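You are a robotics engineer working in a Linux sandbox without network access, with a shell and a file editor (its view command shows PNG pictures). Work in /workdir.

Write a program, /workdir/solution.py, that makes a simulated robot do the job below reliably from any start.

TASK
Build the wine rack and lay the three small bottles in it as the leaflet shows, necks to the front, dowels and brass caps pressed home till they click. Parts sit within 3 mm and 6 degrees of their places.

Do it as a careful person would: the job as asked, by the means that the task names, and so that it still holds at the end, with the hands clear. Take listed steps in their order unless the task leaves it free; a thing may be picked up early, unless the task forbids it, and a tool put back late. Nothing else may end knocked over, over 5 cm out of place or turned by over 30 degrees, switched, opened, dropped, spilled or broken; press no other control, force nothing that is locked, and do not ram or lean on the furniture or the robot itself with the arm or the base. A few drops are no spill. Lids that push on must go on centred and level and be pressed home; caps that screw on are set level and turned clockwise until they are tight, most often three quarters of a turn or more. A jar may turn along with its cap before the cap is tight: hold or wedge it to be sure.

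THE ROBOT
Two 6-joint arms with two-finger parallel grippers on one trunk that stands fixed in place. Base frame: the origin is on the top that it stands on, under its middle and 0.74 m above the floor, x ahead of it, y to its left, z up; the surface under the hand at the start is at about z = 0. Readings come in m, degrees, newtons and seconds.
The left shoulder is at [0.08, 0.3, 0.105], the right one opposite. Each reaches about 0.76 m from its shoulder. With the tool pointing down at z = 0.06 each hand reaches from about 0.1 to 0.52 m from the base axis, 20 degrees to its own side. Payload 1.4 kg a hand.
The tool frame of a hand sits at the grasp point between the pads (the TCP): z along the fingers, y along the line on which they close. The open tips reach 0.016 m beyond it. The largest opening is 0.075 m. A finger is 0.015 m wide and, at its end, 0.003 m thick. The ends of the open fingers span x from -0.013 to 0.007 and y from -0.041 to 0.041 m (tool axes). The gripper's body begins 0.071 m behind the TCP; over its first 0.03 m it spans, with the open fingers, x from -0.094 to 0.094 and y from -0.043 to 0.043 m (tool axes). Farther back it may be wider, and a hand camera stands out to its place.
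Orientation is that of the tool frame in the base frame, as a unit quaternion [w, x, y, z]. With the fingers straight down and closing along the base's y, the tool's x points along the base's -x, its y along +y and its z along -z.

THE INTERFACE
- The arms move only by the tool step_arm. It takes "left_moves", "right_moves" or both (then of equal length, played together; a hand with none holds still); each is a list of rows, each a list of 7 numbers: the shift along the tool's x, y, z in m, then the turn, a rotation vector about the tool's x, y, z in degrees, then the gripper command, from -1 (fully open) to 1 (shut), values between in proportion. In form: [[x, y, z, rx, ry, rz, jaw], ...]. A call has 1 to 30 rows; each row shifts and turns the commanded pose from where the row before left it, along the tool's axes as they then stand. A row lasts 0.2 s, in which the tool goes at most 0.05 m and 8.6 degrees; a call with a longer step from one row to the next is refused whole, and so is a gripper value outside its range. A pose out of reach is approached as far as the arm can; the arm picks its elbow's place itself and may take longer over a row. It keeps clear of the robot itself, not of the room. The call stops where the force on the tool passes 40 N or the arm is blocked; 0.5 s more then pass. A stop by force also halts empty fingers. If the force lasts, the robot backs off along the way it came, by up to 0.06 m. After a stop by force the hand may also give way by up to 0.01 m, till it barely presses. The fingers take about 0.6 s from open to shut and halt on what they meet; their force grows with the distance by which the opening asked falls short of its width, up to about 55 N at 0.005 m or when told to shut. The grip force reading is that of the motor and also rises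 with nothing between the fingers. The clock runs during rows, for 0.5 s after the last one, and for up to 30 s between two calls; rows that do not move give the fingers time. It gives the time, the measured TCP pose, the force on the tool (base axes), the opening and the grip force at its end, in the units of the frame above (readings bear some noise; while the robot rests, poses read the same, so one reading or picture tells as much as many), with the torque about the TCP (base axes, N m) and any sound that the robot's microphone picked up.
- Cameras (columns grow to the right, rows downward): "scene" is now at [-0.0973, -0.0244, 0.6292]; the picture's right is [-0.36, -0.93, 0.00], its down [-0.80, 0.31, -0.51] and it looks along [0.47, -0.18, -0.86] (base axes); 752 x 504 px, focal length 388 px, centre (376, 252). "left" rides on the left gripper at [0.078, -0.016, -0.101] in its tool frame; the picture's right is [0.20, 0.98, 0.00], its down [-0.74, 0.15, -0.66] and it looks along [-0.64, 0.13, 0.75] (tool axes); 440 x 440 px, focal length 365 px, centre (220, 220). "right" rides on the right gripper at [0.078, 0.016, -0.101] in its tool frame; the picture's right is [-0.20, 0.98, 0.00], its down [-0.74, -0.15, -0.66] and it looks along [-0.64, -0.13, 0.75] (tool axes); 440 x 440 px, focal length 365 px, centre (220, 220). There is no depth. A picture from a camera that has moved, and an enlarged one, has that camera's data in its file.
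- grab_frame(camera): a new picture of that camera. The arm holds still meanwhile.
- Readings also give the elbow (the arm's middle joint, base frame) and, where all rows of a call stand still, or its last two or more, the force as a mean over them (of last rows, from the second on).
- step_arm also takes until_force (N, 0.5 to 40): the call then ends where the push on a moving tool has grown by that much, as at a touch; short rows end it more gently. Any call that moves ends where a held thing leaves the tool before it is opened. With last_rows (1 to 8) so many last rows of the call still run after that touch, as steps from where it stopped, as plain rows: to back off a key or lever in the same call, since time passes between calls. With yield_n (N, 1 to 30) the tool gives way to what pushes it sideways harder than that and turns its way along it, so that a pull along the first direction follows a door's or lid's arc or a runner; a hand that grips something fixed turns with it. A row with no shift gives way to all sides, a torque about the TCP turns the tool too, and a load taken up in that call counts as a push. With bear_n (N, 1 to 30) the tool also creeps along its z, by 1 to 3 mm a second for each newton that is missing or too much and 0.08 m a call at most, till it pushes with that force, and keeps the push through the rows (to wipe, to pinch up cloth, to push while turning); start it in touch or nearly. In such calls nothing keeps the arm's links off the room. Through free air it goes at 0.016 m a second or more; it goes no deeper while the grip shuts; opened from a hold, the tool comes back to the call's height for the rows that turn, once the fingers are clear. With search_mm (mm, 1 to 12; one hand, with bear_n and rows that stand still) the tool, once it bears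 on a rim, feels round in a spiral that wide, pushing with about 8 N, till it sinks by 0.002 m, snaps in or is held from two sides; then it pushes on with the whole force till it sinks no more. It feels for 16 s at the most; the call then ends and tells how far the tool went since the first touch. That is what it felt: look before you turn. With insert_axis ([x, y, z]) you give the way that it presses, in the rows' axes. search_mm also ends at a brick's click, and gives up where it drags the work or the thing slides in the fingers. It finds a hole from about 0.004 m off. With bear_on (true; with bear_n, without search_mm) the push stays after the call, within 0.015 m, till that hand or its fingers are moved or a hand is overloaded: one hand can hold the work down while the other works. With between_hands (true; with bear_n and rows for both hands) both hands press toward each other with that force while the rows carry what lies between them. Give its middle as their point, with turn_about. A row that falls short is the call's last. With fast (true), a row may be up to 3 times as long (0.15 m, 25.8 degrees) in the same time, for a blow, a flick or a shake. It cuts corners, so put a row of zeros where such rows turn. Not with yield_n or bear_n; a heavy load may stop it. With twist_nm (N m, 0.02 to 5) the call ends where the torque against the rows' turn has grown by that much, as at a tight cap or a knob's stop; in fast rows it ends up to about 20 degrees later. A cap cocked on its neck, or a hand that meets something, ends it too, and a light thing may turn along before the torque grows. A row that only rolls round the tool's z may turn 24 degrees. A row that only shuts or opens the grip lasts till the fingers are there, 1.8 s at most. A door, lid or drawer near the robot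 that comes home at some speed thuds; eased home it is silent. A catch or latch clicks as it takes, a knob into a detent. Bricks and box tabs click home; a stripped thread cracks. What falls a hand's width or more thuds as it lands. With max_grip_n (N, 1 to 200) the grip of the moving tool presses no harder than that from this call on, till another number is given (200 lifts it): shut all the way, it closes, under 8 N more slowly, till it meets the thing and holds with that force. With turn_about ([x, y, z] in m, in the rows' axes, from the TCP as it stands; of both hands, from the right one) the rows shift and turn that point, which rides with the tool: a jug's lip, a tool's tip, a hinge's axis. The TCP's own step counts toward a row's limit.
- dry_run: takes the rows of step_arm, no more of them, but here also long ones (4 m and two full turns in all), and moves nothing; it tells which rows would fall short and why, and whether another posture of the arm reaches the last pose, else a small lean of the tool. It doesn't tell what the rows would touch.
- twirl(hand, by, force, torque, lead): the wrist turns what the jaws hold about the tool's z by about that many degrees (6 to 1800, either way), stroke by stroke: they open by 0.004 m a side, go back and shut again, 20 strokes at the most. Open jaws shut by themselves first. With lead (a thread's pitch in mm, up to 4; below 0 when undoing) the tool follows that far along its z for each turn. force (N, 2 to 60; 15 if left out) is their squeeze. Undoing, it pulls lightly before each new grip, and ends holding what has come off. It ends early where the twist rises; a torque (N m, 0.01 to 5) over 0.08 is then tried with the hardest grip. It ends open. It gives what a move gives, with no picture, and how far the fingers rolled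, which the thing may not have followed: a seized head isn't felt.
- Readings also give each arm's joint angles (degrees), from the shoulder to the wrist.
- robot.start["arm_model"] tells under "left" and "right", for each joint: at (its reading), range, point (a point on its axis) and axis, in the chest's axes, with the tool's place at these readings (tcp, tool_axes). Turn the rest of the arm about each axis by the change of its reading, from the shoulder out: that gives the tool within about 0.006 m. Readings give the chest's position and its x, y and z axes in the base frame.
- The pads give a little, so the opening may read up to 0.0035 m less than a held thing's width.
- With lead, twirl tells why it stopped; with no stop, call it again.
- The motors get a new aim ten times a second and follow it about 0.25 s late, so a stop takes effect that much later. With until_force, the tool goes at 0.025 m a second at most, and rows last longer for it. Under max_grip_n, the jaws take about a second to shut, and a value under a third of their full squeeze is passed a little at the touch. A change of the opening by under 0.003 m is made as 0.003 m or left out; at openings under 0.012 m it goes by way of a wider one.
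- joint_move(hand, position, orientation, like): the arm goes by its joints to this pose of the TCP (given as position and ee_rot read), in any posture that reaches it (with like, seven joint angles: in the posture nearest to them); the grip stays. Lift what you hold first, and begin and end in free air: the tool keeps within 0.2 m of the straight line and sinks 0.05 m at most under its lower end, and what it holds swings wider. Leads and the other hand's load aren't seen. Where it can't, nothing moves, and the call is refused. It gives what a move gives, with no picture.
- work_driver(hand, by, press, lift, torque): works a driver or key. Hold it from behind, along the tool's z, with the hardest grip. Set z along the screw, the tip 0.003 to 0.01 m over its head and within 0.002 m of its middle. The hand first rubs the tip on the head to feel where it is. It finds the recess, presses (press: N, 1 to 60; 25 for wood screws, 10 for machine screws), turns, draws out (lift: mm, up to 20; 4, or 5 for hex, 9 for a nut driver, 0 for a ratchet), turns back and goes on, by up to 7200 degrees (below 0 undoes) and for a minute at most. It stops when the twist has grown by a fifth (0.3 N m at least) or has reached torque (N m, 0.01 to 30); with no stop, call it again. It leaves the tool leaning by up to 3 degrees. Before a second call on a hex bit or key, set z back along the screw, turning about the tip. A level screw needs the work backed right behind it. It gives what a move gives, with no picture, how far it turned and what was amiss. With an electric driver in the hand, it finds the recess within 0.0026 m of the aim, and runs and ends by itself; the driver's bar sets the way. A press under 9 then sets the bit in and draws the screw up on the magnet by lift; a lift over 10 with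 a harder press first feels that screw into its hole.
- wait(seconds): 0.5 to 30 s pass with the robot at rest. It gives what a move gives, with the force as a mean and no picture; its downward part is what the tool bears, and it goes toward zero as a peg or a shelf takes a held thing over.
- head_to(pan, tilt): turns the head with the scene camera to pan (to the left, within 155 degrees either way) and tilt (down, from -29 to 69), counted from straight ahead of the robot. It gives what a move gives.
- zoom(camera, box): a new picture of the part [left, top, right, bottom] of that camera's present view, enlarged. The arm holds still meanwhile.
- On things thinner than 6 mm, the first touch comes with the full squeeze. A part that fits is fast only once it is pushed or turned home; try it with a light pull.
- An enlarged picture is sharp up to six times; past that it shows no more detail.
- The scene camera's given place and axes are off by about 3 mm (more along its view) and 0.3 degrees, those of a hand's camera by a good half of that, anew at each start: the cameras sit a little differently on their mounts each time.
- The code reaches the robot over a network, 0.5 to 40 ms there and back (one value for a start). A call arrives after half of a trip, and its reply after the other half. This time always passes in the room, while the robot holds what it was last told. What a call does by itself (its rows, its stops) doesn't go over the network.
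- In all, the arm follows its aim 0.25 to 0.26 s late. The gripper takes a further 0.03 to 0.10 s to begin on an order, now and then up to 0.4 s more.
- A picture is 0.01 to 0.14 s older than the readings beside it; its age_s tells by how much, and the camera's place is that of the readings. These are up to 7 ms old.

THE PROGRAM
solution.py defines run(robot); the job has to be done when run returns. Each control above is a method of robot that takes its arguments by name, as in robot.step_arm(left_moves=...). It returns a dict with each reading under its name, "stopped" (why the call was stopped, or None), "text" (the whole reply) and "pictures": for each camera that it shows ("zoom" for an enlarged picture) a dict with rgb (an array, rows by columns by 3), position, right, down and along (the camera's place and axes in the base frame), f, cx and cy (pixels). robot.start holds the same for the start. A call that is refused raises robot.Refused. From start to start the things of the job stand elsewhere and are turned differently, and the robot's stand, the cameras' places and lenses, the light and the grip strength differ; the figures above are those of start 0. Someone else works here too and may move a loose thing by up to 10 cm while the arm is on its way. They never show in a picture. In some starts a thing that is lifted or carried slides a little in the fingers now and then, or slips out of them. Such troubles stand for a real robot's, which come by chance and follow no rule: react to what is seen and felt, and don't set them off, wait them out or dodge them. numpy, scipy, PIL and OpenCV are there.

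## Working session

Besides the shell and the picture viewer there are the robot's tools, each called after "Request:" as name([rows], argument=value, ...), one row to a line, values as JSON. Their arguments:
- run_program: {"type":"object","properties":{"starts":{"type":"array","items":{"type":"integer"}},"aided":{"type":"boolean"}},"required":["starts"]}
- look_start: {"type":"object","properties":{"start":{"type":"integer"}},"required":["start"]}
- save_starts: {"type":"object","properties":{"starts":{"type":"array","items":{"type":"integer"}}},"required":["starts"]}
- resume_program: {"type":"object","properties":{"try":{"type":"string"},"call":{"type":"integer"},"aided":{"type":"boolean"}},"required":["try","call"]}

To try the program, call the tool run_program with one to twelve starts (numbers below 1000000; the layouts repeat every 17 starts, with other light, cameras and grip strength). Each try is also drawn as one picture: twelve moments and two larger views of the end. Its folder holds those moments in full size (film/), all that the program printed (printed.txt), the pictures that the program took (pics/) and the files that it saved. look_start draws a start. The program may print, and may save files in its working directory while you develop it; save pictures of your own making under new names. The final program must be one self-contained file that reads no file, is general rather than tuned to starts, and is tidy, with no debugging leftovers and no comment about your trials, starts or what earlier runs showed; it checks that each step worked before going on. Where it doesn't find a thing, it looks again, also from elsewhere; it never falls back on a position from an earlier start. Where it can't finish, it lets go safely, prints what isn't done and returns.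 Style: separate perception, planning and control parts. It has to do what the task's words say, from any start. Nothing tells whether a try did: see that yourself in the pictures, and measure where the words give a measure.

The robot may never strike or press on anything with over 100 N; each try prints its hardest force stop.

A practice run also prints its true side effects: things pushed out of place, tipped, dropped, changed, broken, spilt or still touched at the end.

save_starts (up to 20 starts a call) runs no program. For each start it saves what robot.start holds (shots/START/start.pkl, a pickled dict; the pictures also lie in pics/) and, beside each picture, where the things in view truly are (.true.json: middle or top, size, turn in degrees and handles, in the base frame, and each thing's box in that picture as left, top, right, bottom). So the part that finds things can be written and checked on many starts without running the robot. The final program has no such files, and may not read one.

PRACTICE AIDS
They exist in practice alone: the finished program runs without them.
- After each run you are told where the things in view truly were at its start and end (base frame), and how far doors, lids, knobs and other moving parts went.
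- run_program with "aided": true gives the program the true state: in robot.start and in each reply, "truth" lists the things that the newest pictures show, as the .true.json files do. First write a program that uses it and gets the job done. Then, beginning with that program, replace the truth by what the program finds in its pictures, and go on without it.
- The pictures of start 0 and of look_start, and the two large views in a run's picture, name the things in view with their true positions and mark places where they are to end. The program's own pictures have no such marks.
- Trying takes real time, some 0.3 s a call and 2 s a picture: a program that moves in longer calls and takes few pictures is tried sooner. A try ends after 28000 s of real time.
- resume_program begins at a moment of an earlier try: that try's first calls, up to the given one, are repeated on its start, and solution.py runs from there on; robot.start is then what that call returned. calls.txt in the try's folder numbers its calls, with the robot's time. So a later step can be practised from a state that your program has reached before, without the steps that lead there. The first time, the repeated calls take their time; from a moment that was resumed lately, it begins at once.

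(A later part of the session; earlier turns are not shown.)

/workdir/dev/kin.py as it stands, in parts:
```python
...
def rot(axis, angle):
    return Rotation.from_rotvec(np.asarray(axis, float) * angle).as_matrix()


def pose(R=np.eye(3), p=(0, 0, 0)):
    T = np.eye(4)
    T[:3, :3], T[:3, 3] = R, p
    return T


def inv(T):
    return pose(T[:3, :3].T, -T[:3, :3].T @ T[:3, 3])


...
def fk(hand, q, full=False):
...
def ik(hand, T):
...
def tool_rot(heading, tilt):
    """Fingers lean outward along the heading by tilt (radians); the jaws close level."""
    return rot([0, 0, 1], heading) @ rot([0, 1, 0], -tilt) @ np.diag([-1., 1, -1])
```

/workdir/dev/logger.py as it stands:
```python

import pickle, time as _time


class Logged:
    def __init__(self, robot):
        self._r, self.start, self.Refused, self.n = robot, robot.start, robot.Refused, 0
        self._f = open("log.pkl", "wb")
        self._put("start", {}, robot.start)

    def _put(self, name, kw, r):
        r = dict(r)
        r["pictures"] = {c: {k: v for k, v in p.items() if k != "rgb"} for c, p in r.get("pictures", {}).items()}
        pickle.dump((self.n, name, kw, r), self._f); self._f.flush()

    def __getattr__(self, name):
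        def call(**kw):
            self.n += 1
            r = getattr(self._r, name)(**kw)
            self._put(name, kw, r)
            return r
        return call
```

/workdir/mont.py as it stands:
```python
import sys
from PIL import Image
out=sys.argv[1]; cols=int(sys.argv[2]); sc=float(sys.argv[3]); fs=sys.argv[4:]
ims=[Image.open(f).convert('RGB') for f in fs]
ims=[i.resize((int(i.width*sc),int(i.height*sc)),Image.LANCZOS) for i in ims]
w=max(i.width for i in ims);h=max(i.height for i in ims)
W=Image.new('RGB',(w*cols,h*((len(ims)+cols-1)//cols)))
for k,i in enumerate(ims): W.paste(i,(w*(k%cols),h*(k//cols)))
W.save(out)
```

```bash
cd /workdir/dev; cat > base.py <<'EOF'

def Tof(r, h):
    q = r[h + '_ee_rot']
    return pose(Rotation.from_quat([*q[1:], q[0]]).as_matrix(), r[h + '_position'])
def qof(r, h):
    return np.radians(np.delete(r[h + '_joint angles'], 2))
def proj(p, X):
    d = np.array(X) - np.array(p['position'])
    z = d @ np.array(p['along'])
    return np.stack([p['cx'] + p['f'] * (d @ np.array(p['right'])) / z, p['cy'] + p['f'] * (d @ np.array(p['down'])) / z], -1)
class A:
    def __init__(s, robot, h):
        s.robot, s.h, s.jaw = robot, h, -1
        s.r = robot.start
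        s.jm(fk(h, qof(robot.start, h)))
    def jm(s, T):
        q = Rotation.from_matrix(T[:3, :3]).as_quat()
        j = np.insert(np.degrees(ik(s.h, T)), 2, 0)
        s.r = s.robot.joint_move(hand=s.h, position=T[:3, 3].tolist(), orientation=[q[3], *q[:3]], like=j.tolist())
        s.cmd = T.copy()
        return s.r
    def play(s, Ts, **kw):
        rows = []
        for T in Ts:
            D = inv(s.cmd) @ T
            rows.append([*D[:3, 3], *np.degrees(Rotation.from_matrix(D[:3, :3]).as_rotvec()), s.jaw]); s.cmd = T
        for i in range(0, len(rows), 30):
            s.r = s.robot.step_arm(**{s.h + '_moves': rows[i:i + 30]}, **kw)
            if s.r['stopped'] or 'out of reach' in s.r['text']: print('STOP', s.r['stopped'], [l for l in s.r['text'].split('\n') if 'reach' in l]); break
        return s.r
    def goq(s, q, hold=3):
        q0 = ik(s.h, s.cmd)
        n = 1
        while True:
            Ts = [fk(s.h, q0 + (q - q0) * k / n) for k in range(n + 1)]
            if all(np.linalg.norm((inv(a) @ b)[:3, 3]) < .04 and Rotation.from_matrix((inv(a) @ b)[:3, :3]).magnitude() < .14 for a, b in zip(Ts, Ts[1:])): break
            n += 1
        return s.play(Ts[1:] + [Ts[-1]] * hold)
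    def go(s, T, hold=3): return s.goq(ik(s.h, T), hold)
    def line(s, T, step=.01, hold=2, **kw):
        D = inv(s.cmd) @ T; w = Rotation.from_matrix(D[:3, :3]).as_rotvec()
        n = int(max(np.linalg.norm(D[:3, 3]) / step, np.linalg.norm(w) / .1)) + 1
        return s.play([s.cmd @ pose(rot(w, k / n), D[:3, 3] * k / n) for k in range(1, n + 1)] + [T] * hold, **kw)
def zoom_at(robot, cam, p, X, k):
    u, v = proj(p, X); W, H = 2 * p['cx'], 2 * p['cy']
    w, h = round(W / k), round(H / k)
    l, t = int(np.clip(u - w / 2, 0, W - w)), int(np.clip(v - h / 2, 0, H - h))
    return robot.zoom(camera=cam, box=[l, t, l + w, t + h])
EOF
cat > e2.py <<'EOF'

def run(robot):
    np.set_printoptions(precision=4, suppress=True, linewidth=150)
    robot = Logged(robot)
    L, R = A(robot, 'left'), A(robot, 'right')
    rad = np.radians
    R.goq(rad([0, 0, 80, 60, 90, 0])); R.goq(rad([-95, 0, 80, 60, 90, 0])); R.goq(rad([-95, 50, 30, 70, 90, 0]))
    L.goq(rad([0, -20, 100, 70, 90, 0]))
    robot.head_to(pan=-17, tilt=50)
    p = robot.grab_frame(camera='scene')['pictures']['scene']
    for X, k in [((.545, -.25, .04), 6), ((.56, -.29, .17), 6), ((.375, -.345, .04), 4), ((.375, -.425, .04), 4), ((.375, -.505, .04), 4), ((.22, -.365, .02), 6), ((.22, -.48, .02), 6), ((.3, -.42, .02), 2.5),
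                 ((.203, -.131, .016), 3.6), ((.371, -.019, .04), 6), ((.24, .19, .04), 6), ((.33, .125, .02), 4.5), ((.43, .125, .02), 4.5), ((.33, .125, .02), 2.4)]:
        zoom_at(robot, 'scene', p, X, k); print(robot.n, X)
    # gripper seen by the other hand and by the scene camera
    R.goq(rad([-95, 0, 80, 60, 90, 0])); R.goq(rad([0, 0, 80, 60, 90, 0]))
    for T in [pose(tool_rot(rad(90), rad(60)), [.25, 0, .3]), pose(tool_rot(rad(45), rad(60)) @ rot([0, 0, 1], rad(90)), [.3, -.05, .3]), pose(tool_rot(rad(45), rad(60)) @ rot([0, 0, 1], rad(-90)), [.3, -.05, .3])]:
        R.go(T); zoom_at(robot, 'scene', p, (T @ [0, 0, -.07, 1])[:3], 2); print(robot.n)
    R.jaw = 1; R.play([R.cmd] * 4); zoom_at(robot, 'scene', p, (T @ [0, 0, -.02, 1])[:3], 4)
    robot.grab_frame(camera='right')
    T = pose(tool_rot(rad(45), rad(60)), [.3, -.05, .3]); R.go(T); zoom_at(robot, 'scene', p, (T @ [0, 0, -.02, 1])[:3], 4)
    # how low can the leaning hand come over bare table
    R.jaw = -1
    for tilt in [70, 50]:
        T = pose(tool_rot(rad(-90), rad(tilt)), [.03, -.78, .2]); R.goq(rad([0, 0, 80, 60, 90, 0])); R.goq(rad([-90, 0, 80, 60, 90, 0])); R.go(T)
        T[2, 3] = 0
        r = R.line(T, step=.01, until_force=10); print(tilt, r['right_position'], np.degrees(qof(r, 'right')), r['right_force'], r['right_ee_rot'])
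        robot.head_to(pan=-80, tilt=50); robot.grab_frame(camera='scene')
        T[2, 3] = .2; R.jm(T)
EOF
cat kin.py logger.py base.py e2.py > ../solution.py
```

```text
(no output)
```

Request:
run_program(starts=[0])

```text
start 0: the program ran to its end; ended at 81 s after 49 calls; force stops 0; side effects: none; picture: runs/005_start0/film.png
truly, at the start (base frame, m): limestone plinth middle [0.203, -0.131, 0.008], turned -17.0 degrees; rack post middle [0.263, 0.218, 0.051], turned -90.0 degrees; rack post middle [0.263, 0.156, 0.051], turned -90.0 degrees; rack post middle [0.263, 0.094, 0.051], turned -90.0 degrees; rack post middle [0.371, -0.019, 0.042], turned 98.0 degrees; two bottle back rail middle [0.313, 0.125, 0.019], turned -90.0 degrees; two bottle neck rail middle [0.361, 0.125, 0.025], turned -90.0 degrees; one bottle back rail middle [0.409, 0.125, 0.019], turned -90.0 degrees; one bottle neck rail middle [0.457, 0.125, 0.025], turned -90.0 degrees; small merlot bottle middle [0.375, -0.425, 0.043], turned -90.0 degrees; small chardonnay bottle middle [0.375, -0.345, 0.043], turned -90.0 degrees; beech dowel middle [0.212, 0.218, 0.035], turned -90.0 degrees; brass post cap middle [0.206, -0.335, 0.02], turned -15.0 degrees; beech dowel middle [0.212, 0.156, 0.035], turned -90.0 degrees; beech dowel middle [0.212, 0.094, 0.035], turned -90.0 degrees; beech dowel middle [0.212, 0.032, 0.035], turned -90.0 degrees
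truly, at the end (base frame, m): limestone plinth middle [0.203, -0.131, 0.008], turned -17.0 degrees; two bottle neck rail middle [0.361, 0.125, 0.025], turned -90.0 degrees; one bottle back rail middle [0.409, 0.125, 0.019], turned -90.0 degrees; one bottle neck rail middle [0.457, 0.125, 0.025], turned -90.0 degrees; small merlot bottle middle [0.375, -0.425, 0.043], turned -90.0 degrees; small rose bottle middle [0.375, -0.505, 0.043], turned -90.0 degrees; small chardonnay bottle middle [0.375, -0.345, 0.043], turned -90.0 degrees; brass post cap middle [0.206, -0.335, 0.02], turned -15.0 degrees; brass post cap middle [0.223, -0.394, 0.02], turned -90.0 degrees; brass post cap middle [0.223, -0.456, 0.02], turned -90.0 degrees; board of rack parts middle [0.335, 0.125, 0.013], turned -90.0 degrees; napkin middle [0.399, -0.729, 0.021], its own corners [[0.52, -0.715, 0.001], [0.462, -0.796, 0.001], [0.266, -0.747, 0.001], [0.421, -0.635, 0.015]], 26% lying open
9 (0.545, -0.25, 0.04)
10 (0.56, -0.29, 0.17)
11 (0.375, -0.345, 0.04)
12 (0.375, -0.425, 0.04)
13 (0.375, -0.505, 0.04)
14 (0.22, -0.365, 0.02)
15 (0.22, -0.48, 0.02)
16 (0.3, -0.42, 0.02)
17 (0.203, -0.131, 0.016)
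18 (0.371, -0.019, 0.04)
19 (0.24, 0.19, 0.04)
20 (0.33, 0.125, 0.02)
21 (0.43, 0.125, 0.02)
22 (0.33, 0.125, 0.02)
26
28
30
STOP stopped in row 18 (right hand): the force on the tool changed by as much as was asked; the commanded pose now lies on the row's line, as far along as the tool got []
70 [0.0326, -0.7833, 0.0595] [-94.6  16.2 132.7 -39.9  85.6  -1.1] [0.1, 1.7, 0.9] [0.412, 0.578, 0.573, -0.409]
50 [0.0305, -0.7814, 0.011] [-94.3  22.8 118.  -11.6  87.   -2.3] [0.7, -2.4, 4.2] [0.303, 0.642, 0.635, -0.305]
```

```bash
cd /workdir; ls runs/005*/pics | grep png | tr '\n' ' '; python3 mont.py pics/m.png 2 1 runs/005_start0/pics/0{09,10,16,22}_zoom.png; python3 mont.py pics/m2.png 2 1 runs/005_start0/pics/0{26,28,30,35}_zoom.png
```

```text
000_left.png 000_right.png 000_scene.png 010_scene.png 011_zoom.png 012_zoom.png 013_zoom.png 014_zoom.png 015_zoom.png 016_zoom.png 017_zoom.png 018_zoom.png 019_zoom.png 020_zoom.png 021_zoom.png 022_zoom.png 023_zoom.png 024_zoom.png 029_zoom.png 032_zoom.png 035_zoom.png 037_zoom.png 038_right.png 041_zoom.png 049_scene.png 059_scene.png Traceback (most recent call last):
  File "/workdir/mont.py", line 4, in <module>
    ims=[Image.open(f).convert('RGB') for f in fs]
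         ~~~~~~~~~~^^^
    fp = builtins.open(filename, "rb")
FileNotFoundError: [Errno 2] No such file or directory: 'runs/005_start0/pics/009_zoom.png'
Traceback (most recent call last):
  File "/workdir/mont.py", line 4, in <module>
    ims=[Image.open(f).convert('RGB') for f in fs]
         ~~~~~~~~~~^^^
FileNotFoundError: [Errno 2] No such file or directory: 'runs/005_start0/pics/026_zoom.png'
```

View /workdir/pics/m.png

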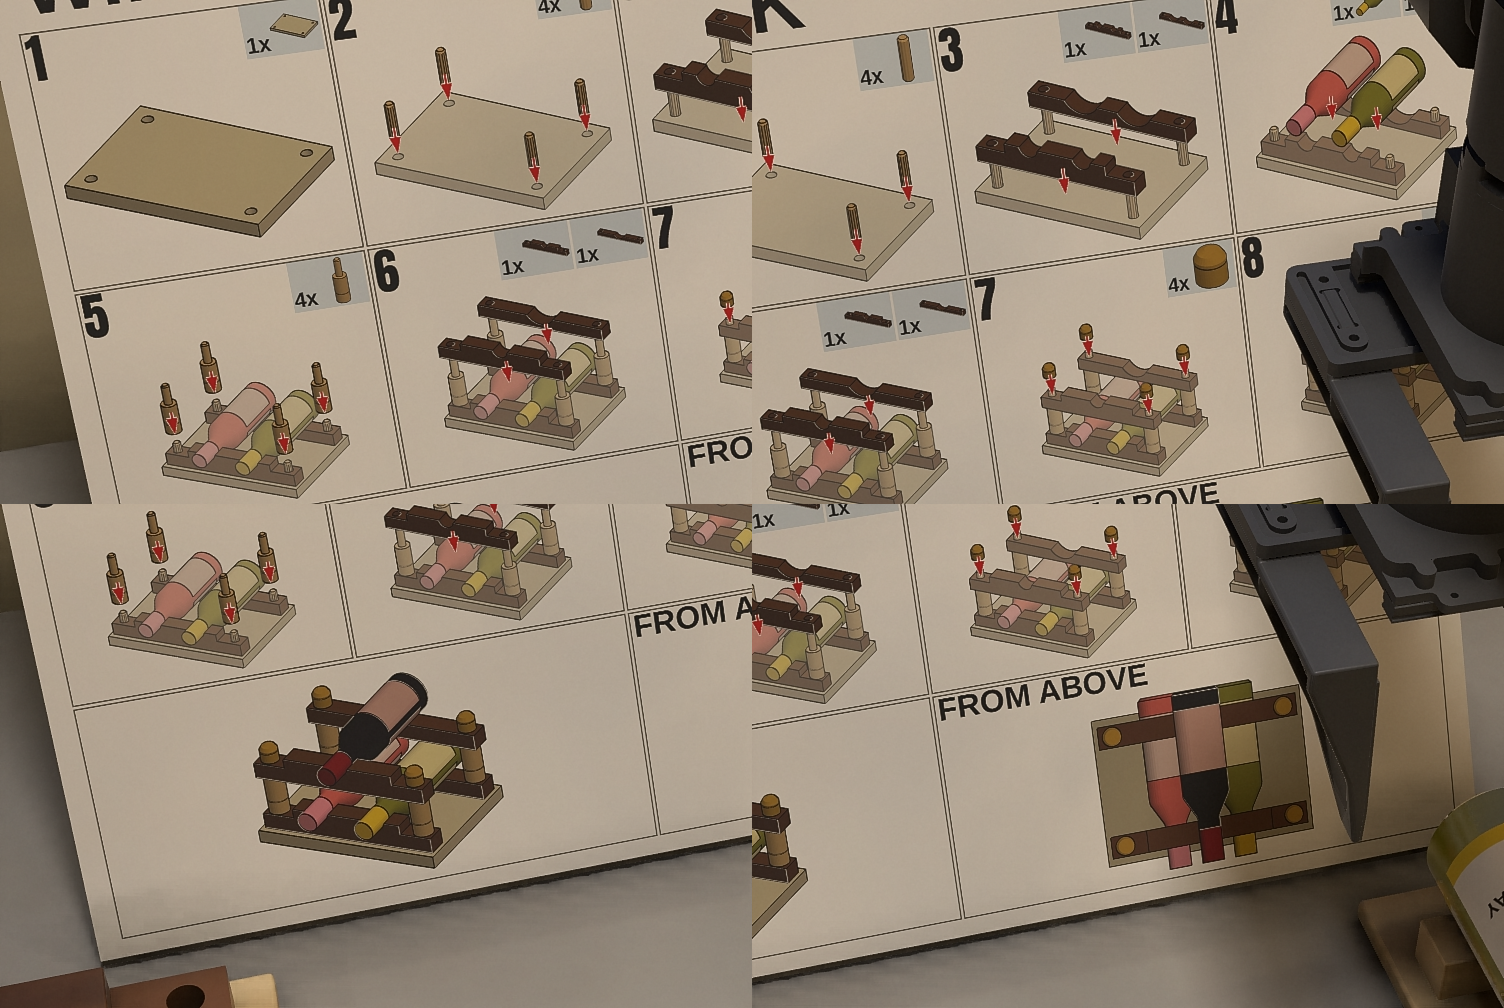

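View /workdir/pics/m2.png

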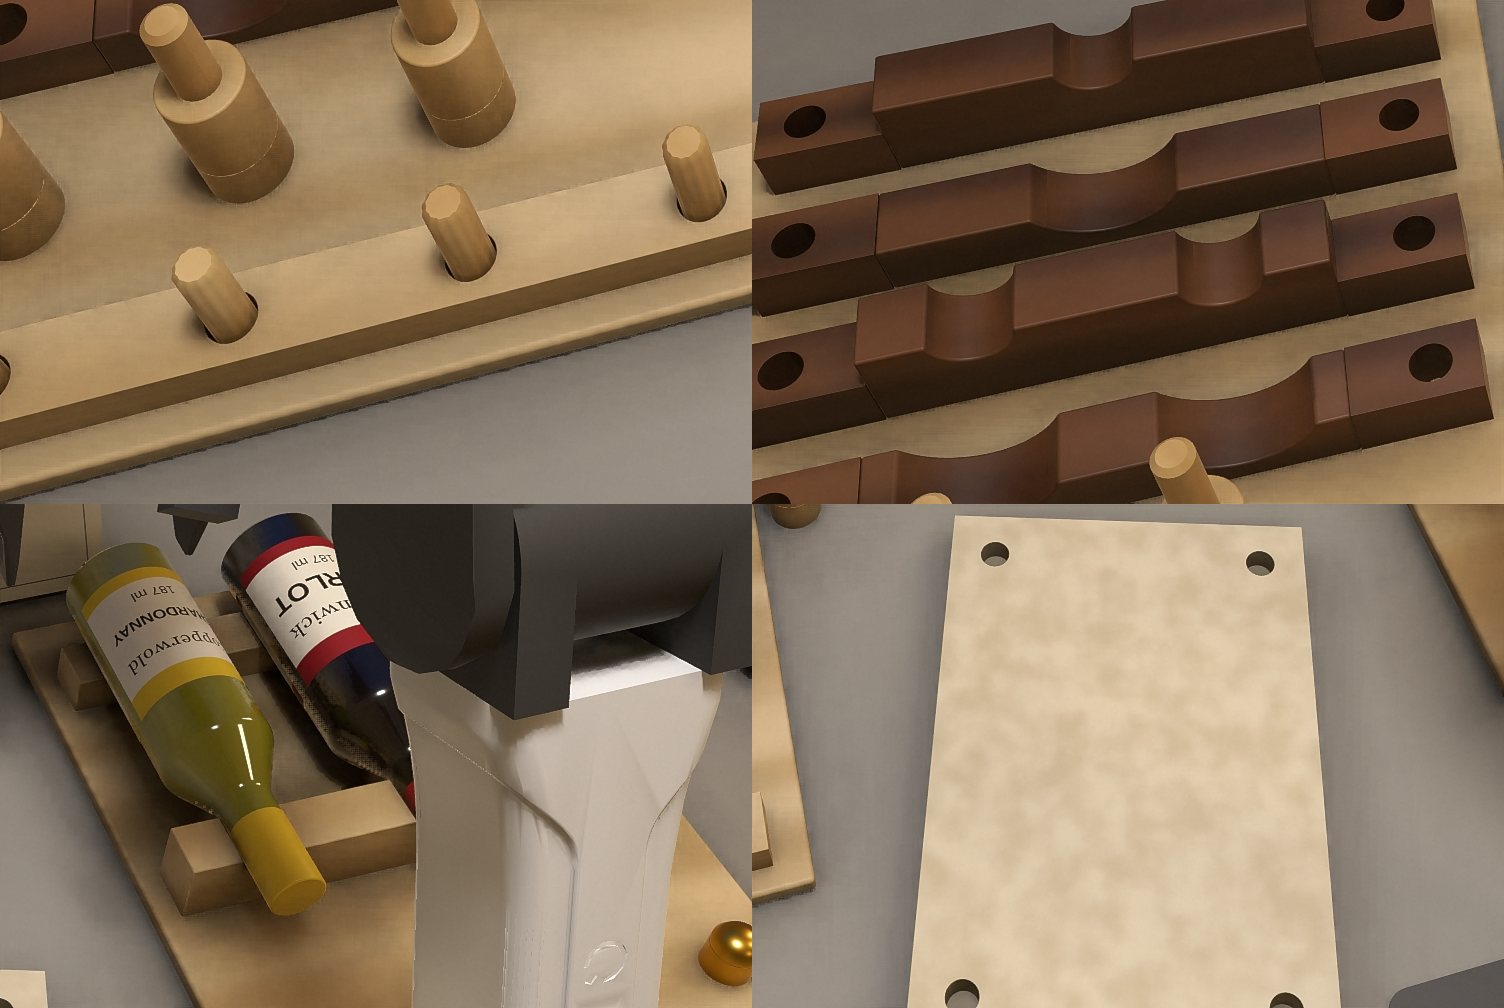

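```bash
cd /workdir; head -12 runs/005*/calls.txt | tr '\n' ';'; python3 mont.py pics/m.png 2 1 runs/005_start0/pics/0{11,12,18,24}_zoom.png && python3 mont.py pics/m2.png 2 1 runs/005_start0/pics/0{29,32,35,41}_zoom.png
```

```text
1 0.7 s joint_move;2 1.4 s joint_move;3 3.8 s step_arm;4 8.1 s step_arm;5 10.6 s step_arm;6 12.8 s step_arm;7 13.9 s head_to;8 13.9 s grab_frame;9 13.9 s zoom;10 13.9 s zoom;11 13.9 s zoom;12 13.9 s zoom;
```

View /workdir/pics/m.png

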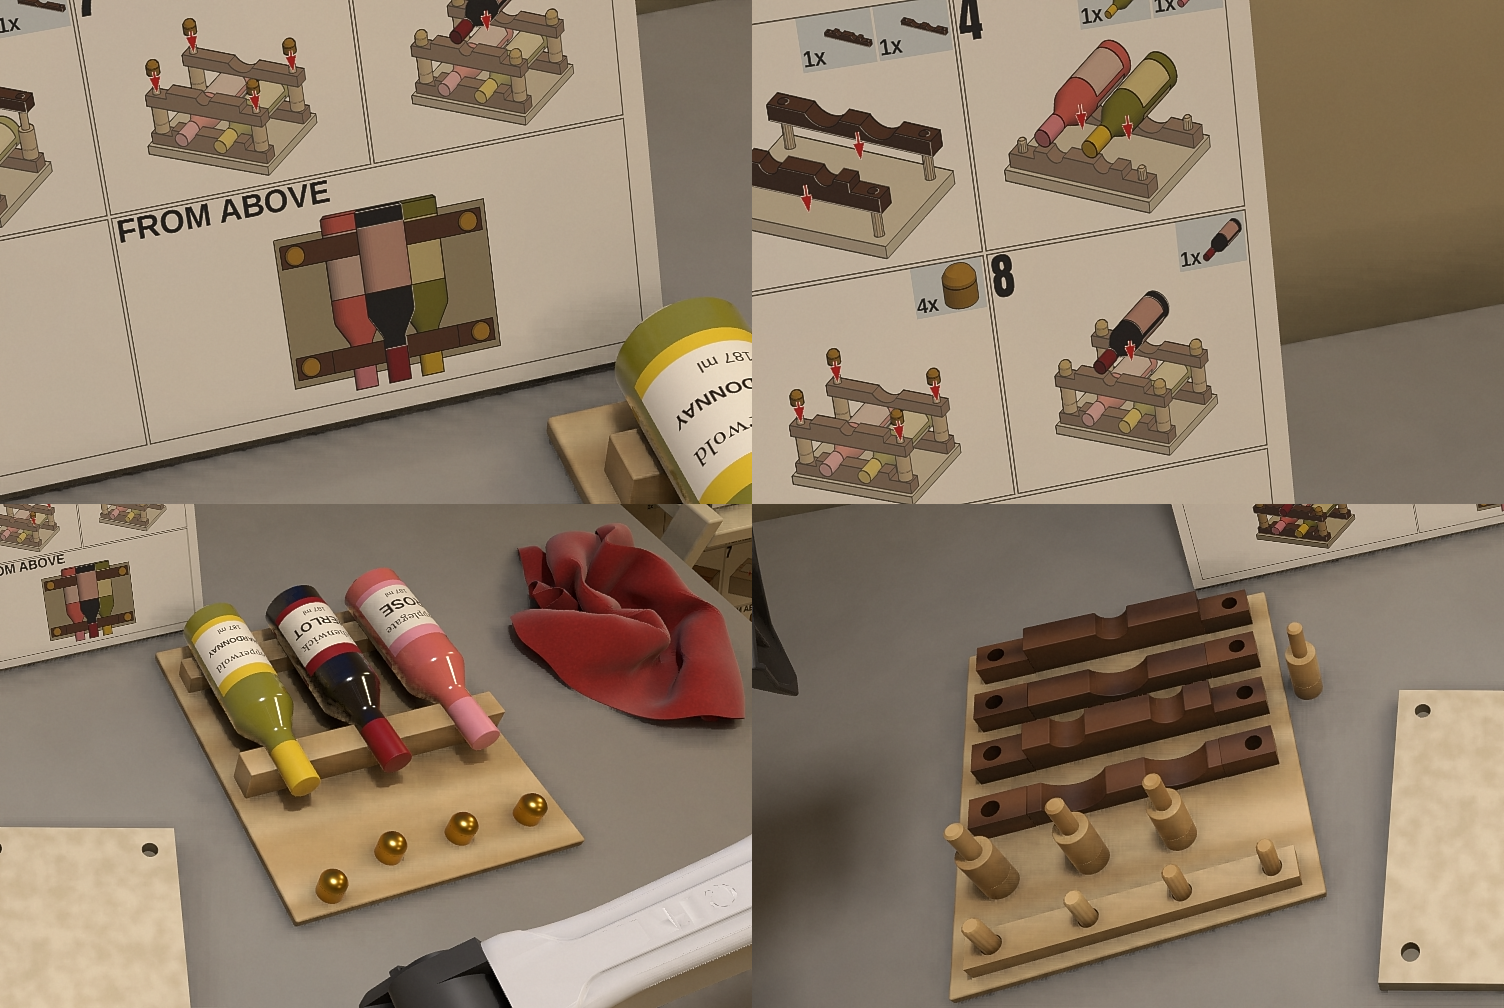

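View /workdir/pics/m2.png

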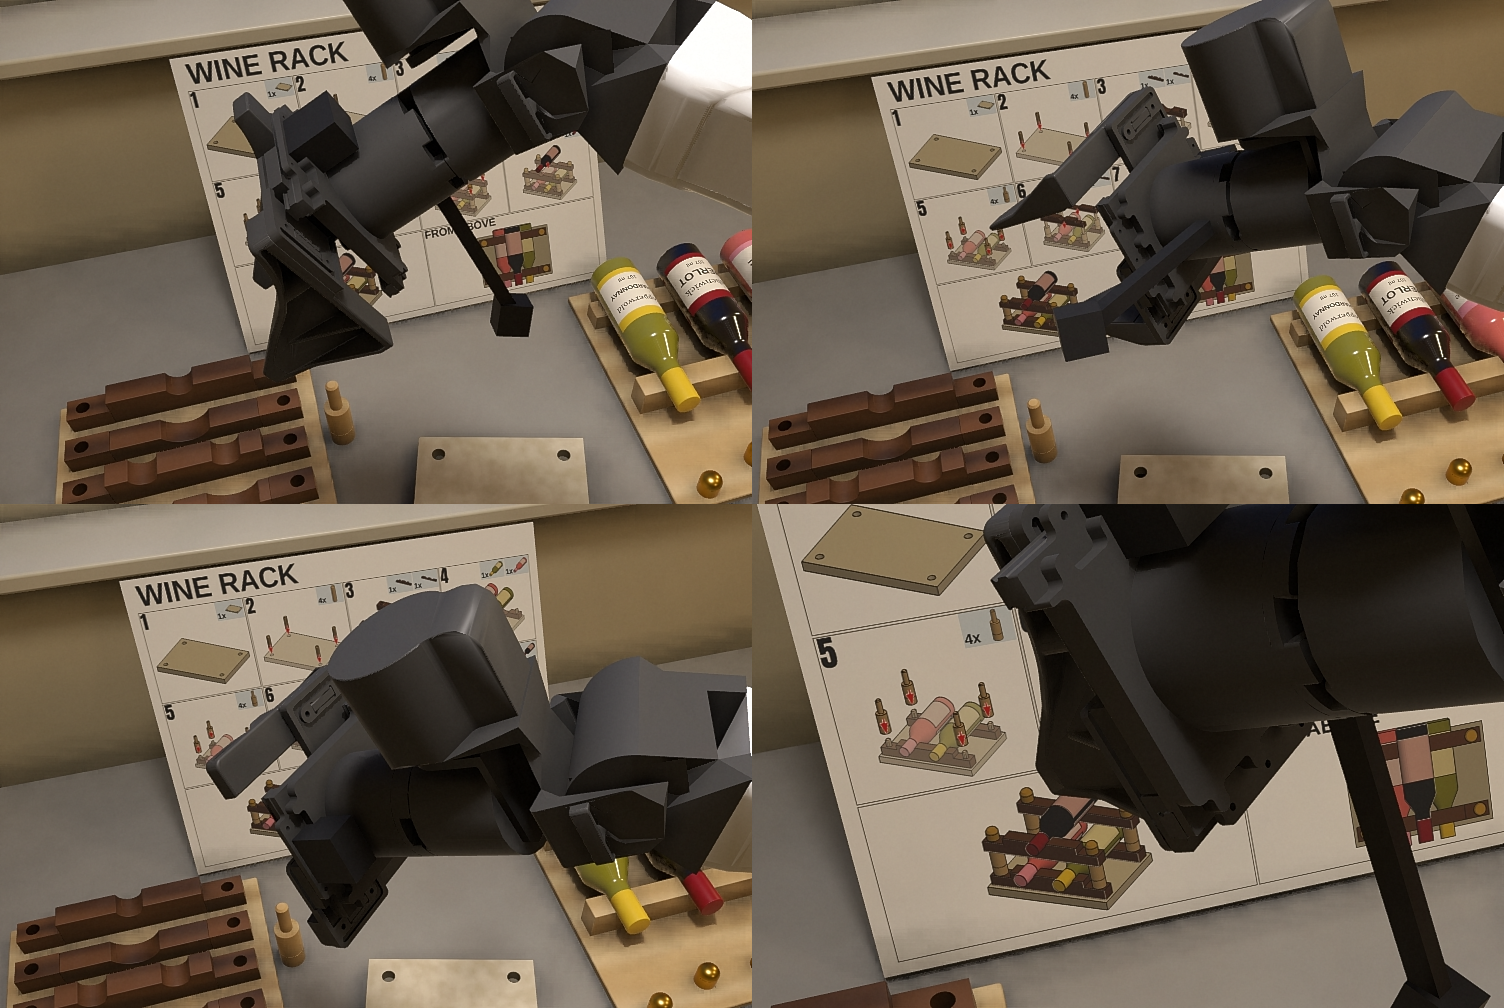

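```bash
cd /workdir; python3 mont.py pics/m.png 2 1 runs/005_start0/pics/0{16,20,14,23}_zoom.png; cat > dev/meas.py <<'EOF'
import json, numpy as np, cv2
from PIL import Image
def load(run,n,cam='zoom'):
    p=json.load(open(f'/workdir/runs/{run}/pics/{n:03d}_{cam}.json'))
    p={k:np.array(v) for k,v in p.items()}
    p['rgb']=np.array(Image.open(f'/workdir/runs/{run}/pics/{n:03d}_{cam}.png').convert('RGB'))
    return p
def rectify(p,O,U,V,nu,nv):
    g=np.array(O)+np.arange(nu)[None,:,None]*np.array(U)+np.arange(nv)[:,None,None]*np.array(V)
    d=g-p['position'];z=d@p['along']
    u=p['cx']+p['f']*(d@p['right'])/z-.5;v=p['cy']+p['f']*(d@p['down'])/z-.5
    return cv2.remap(p['rgb'],u.astype('f4'),v.astype('f4'),cv2.INTER_CUBIC)
def back(p,u,v,z):
    d=p['along']+(u-p['cx'])/p['f']*p['right']+(v-p['cy'])/p['f']*p['down']
    return p['position']+d*(z-p['position'][2])/d[2]
EOF
```

```text
(no output)
```

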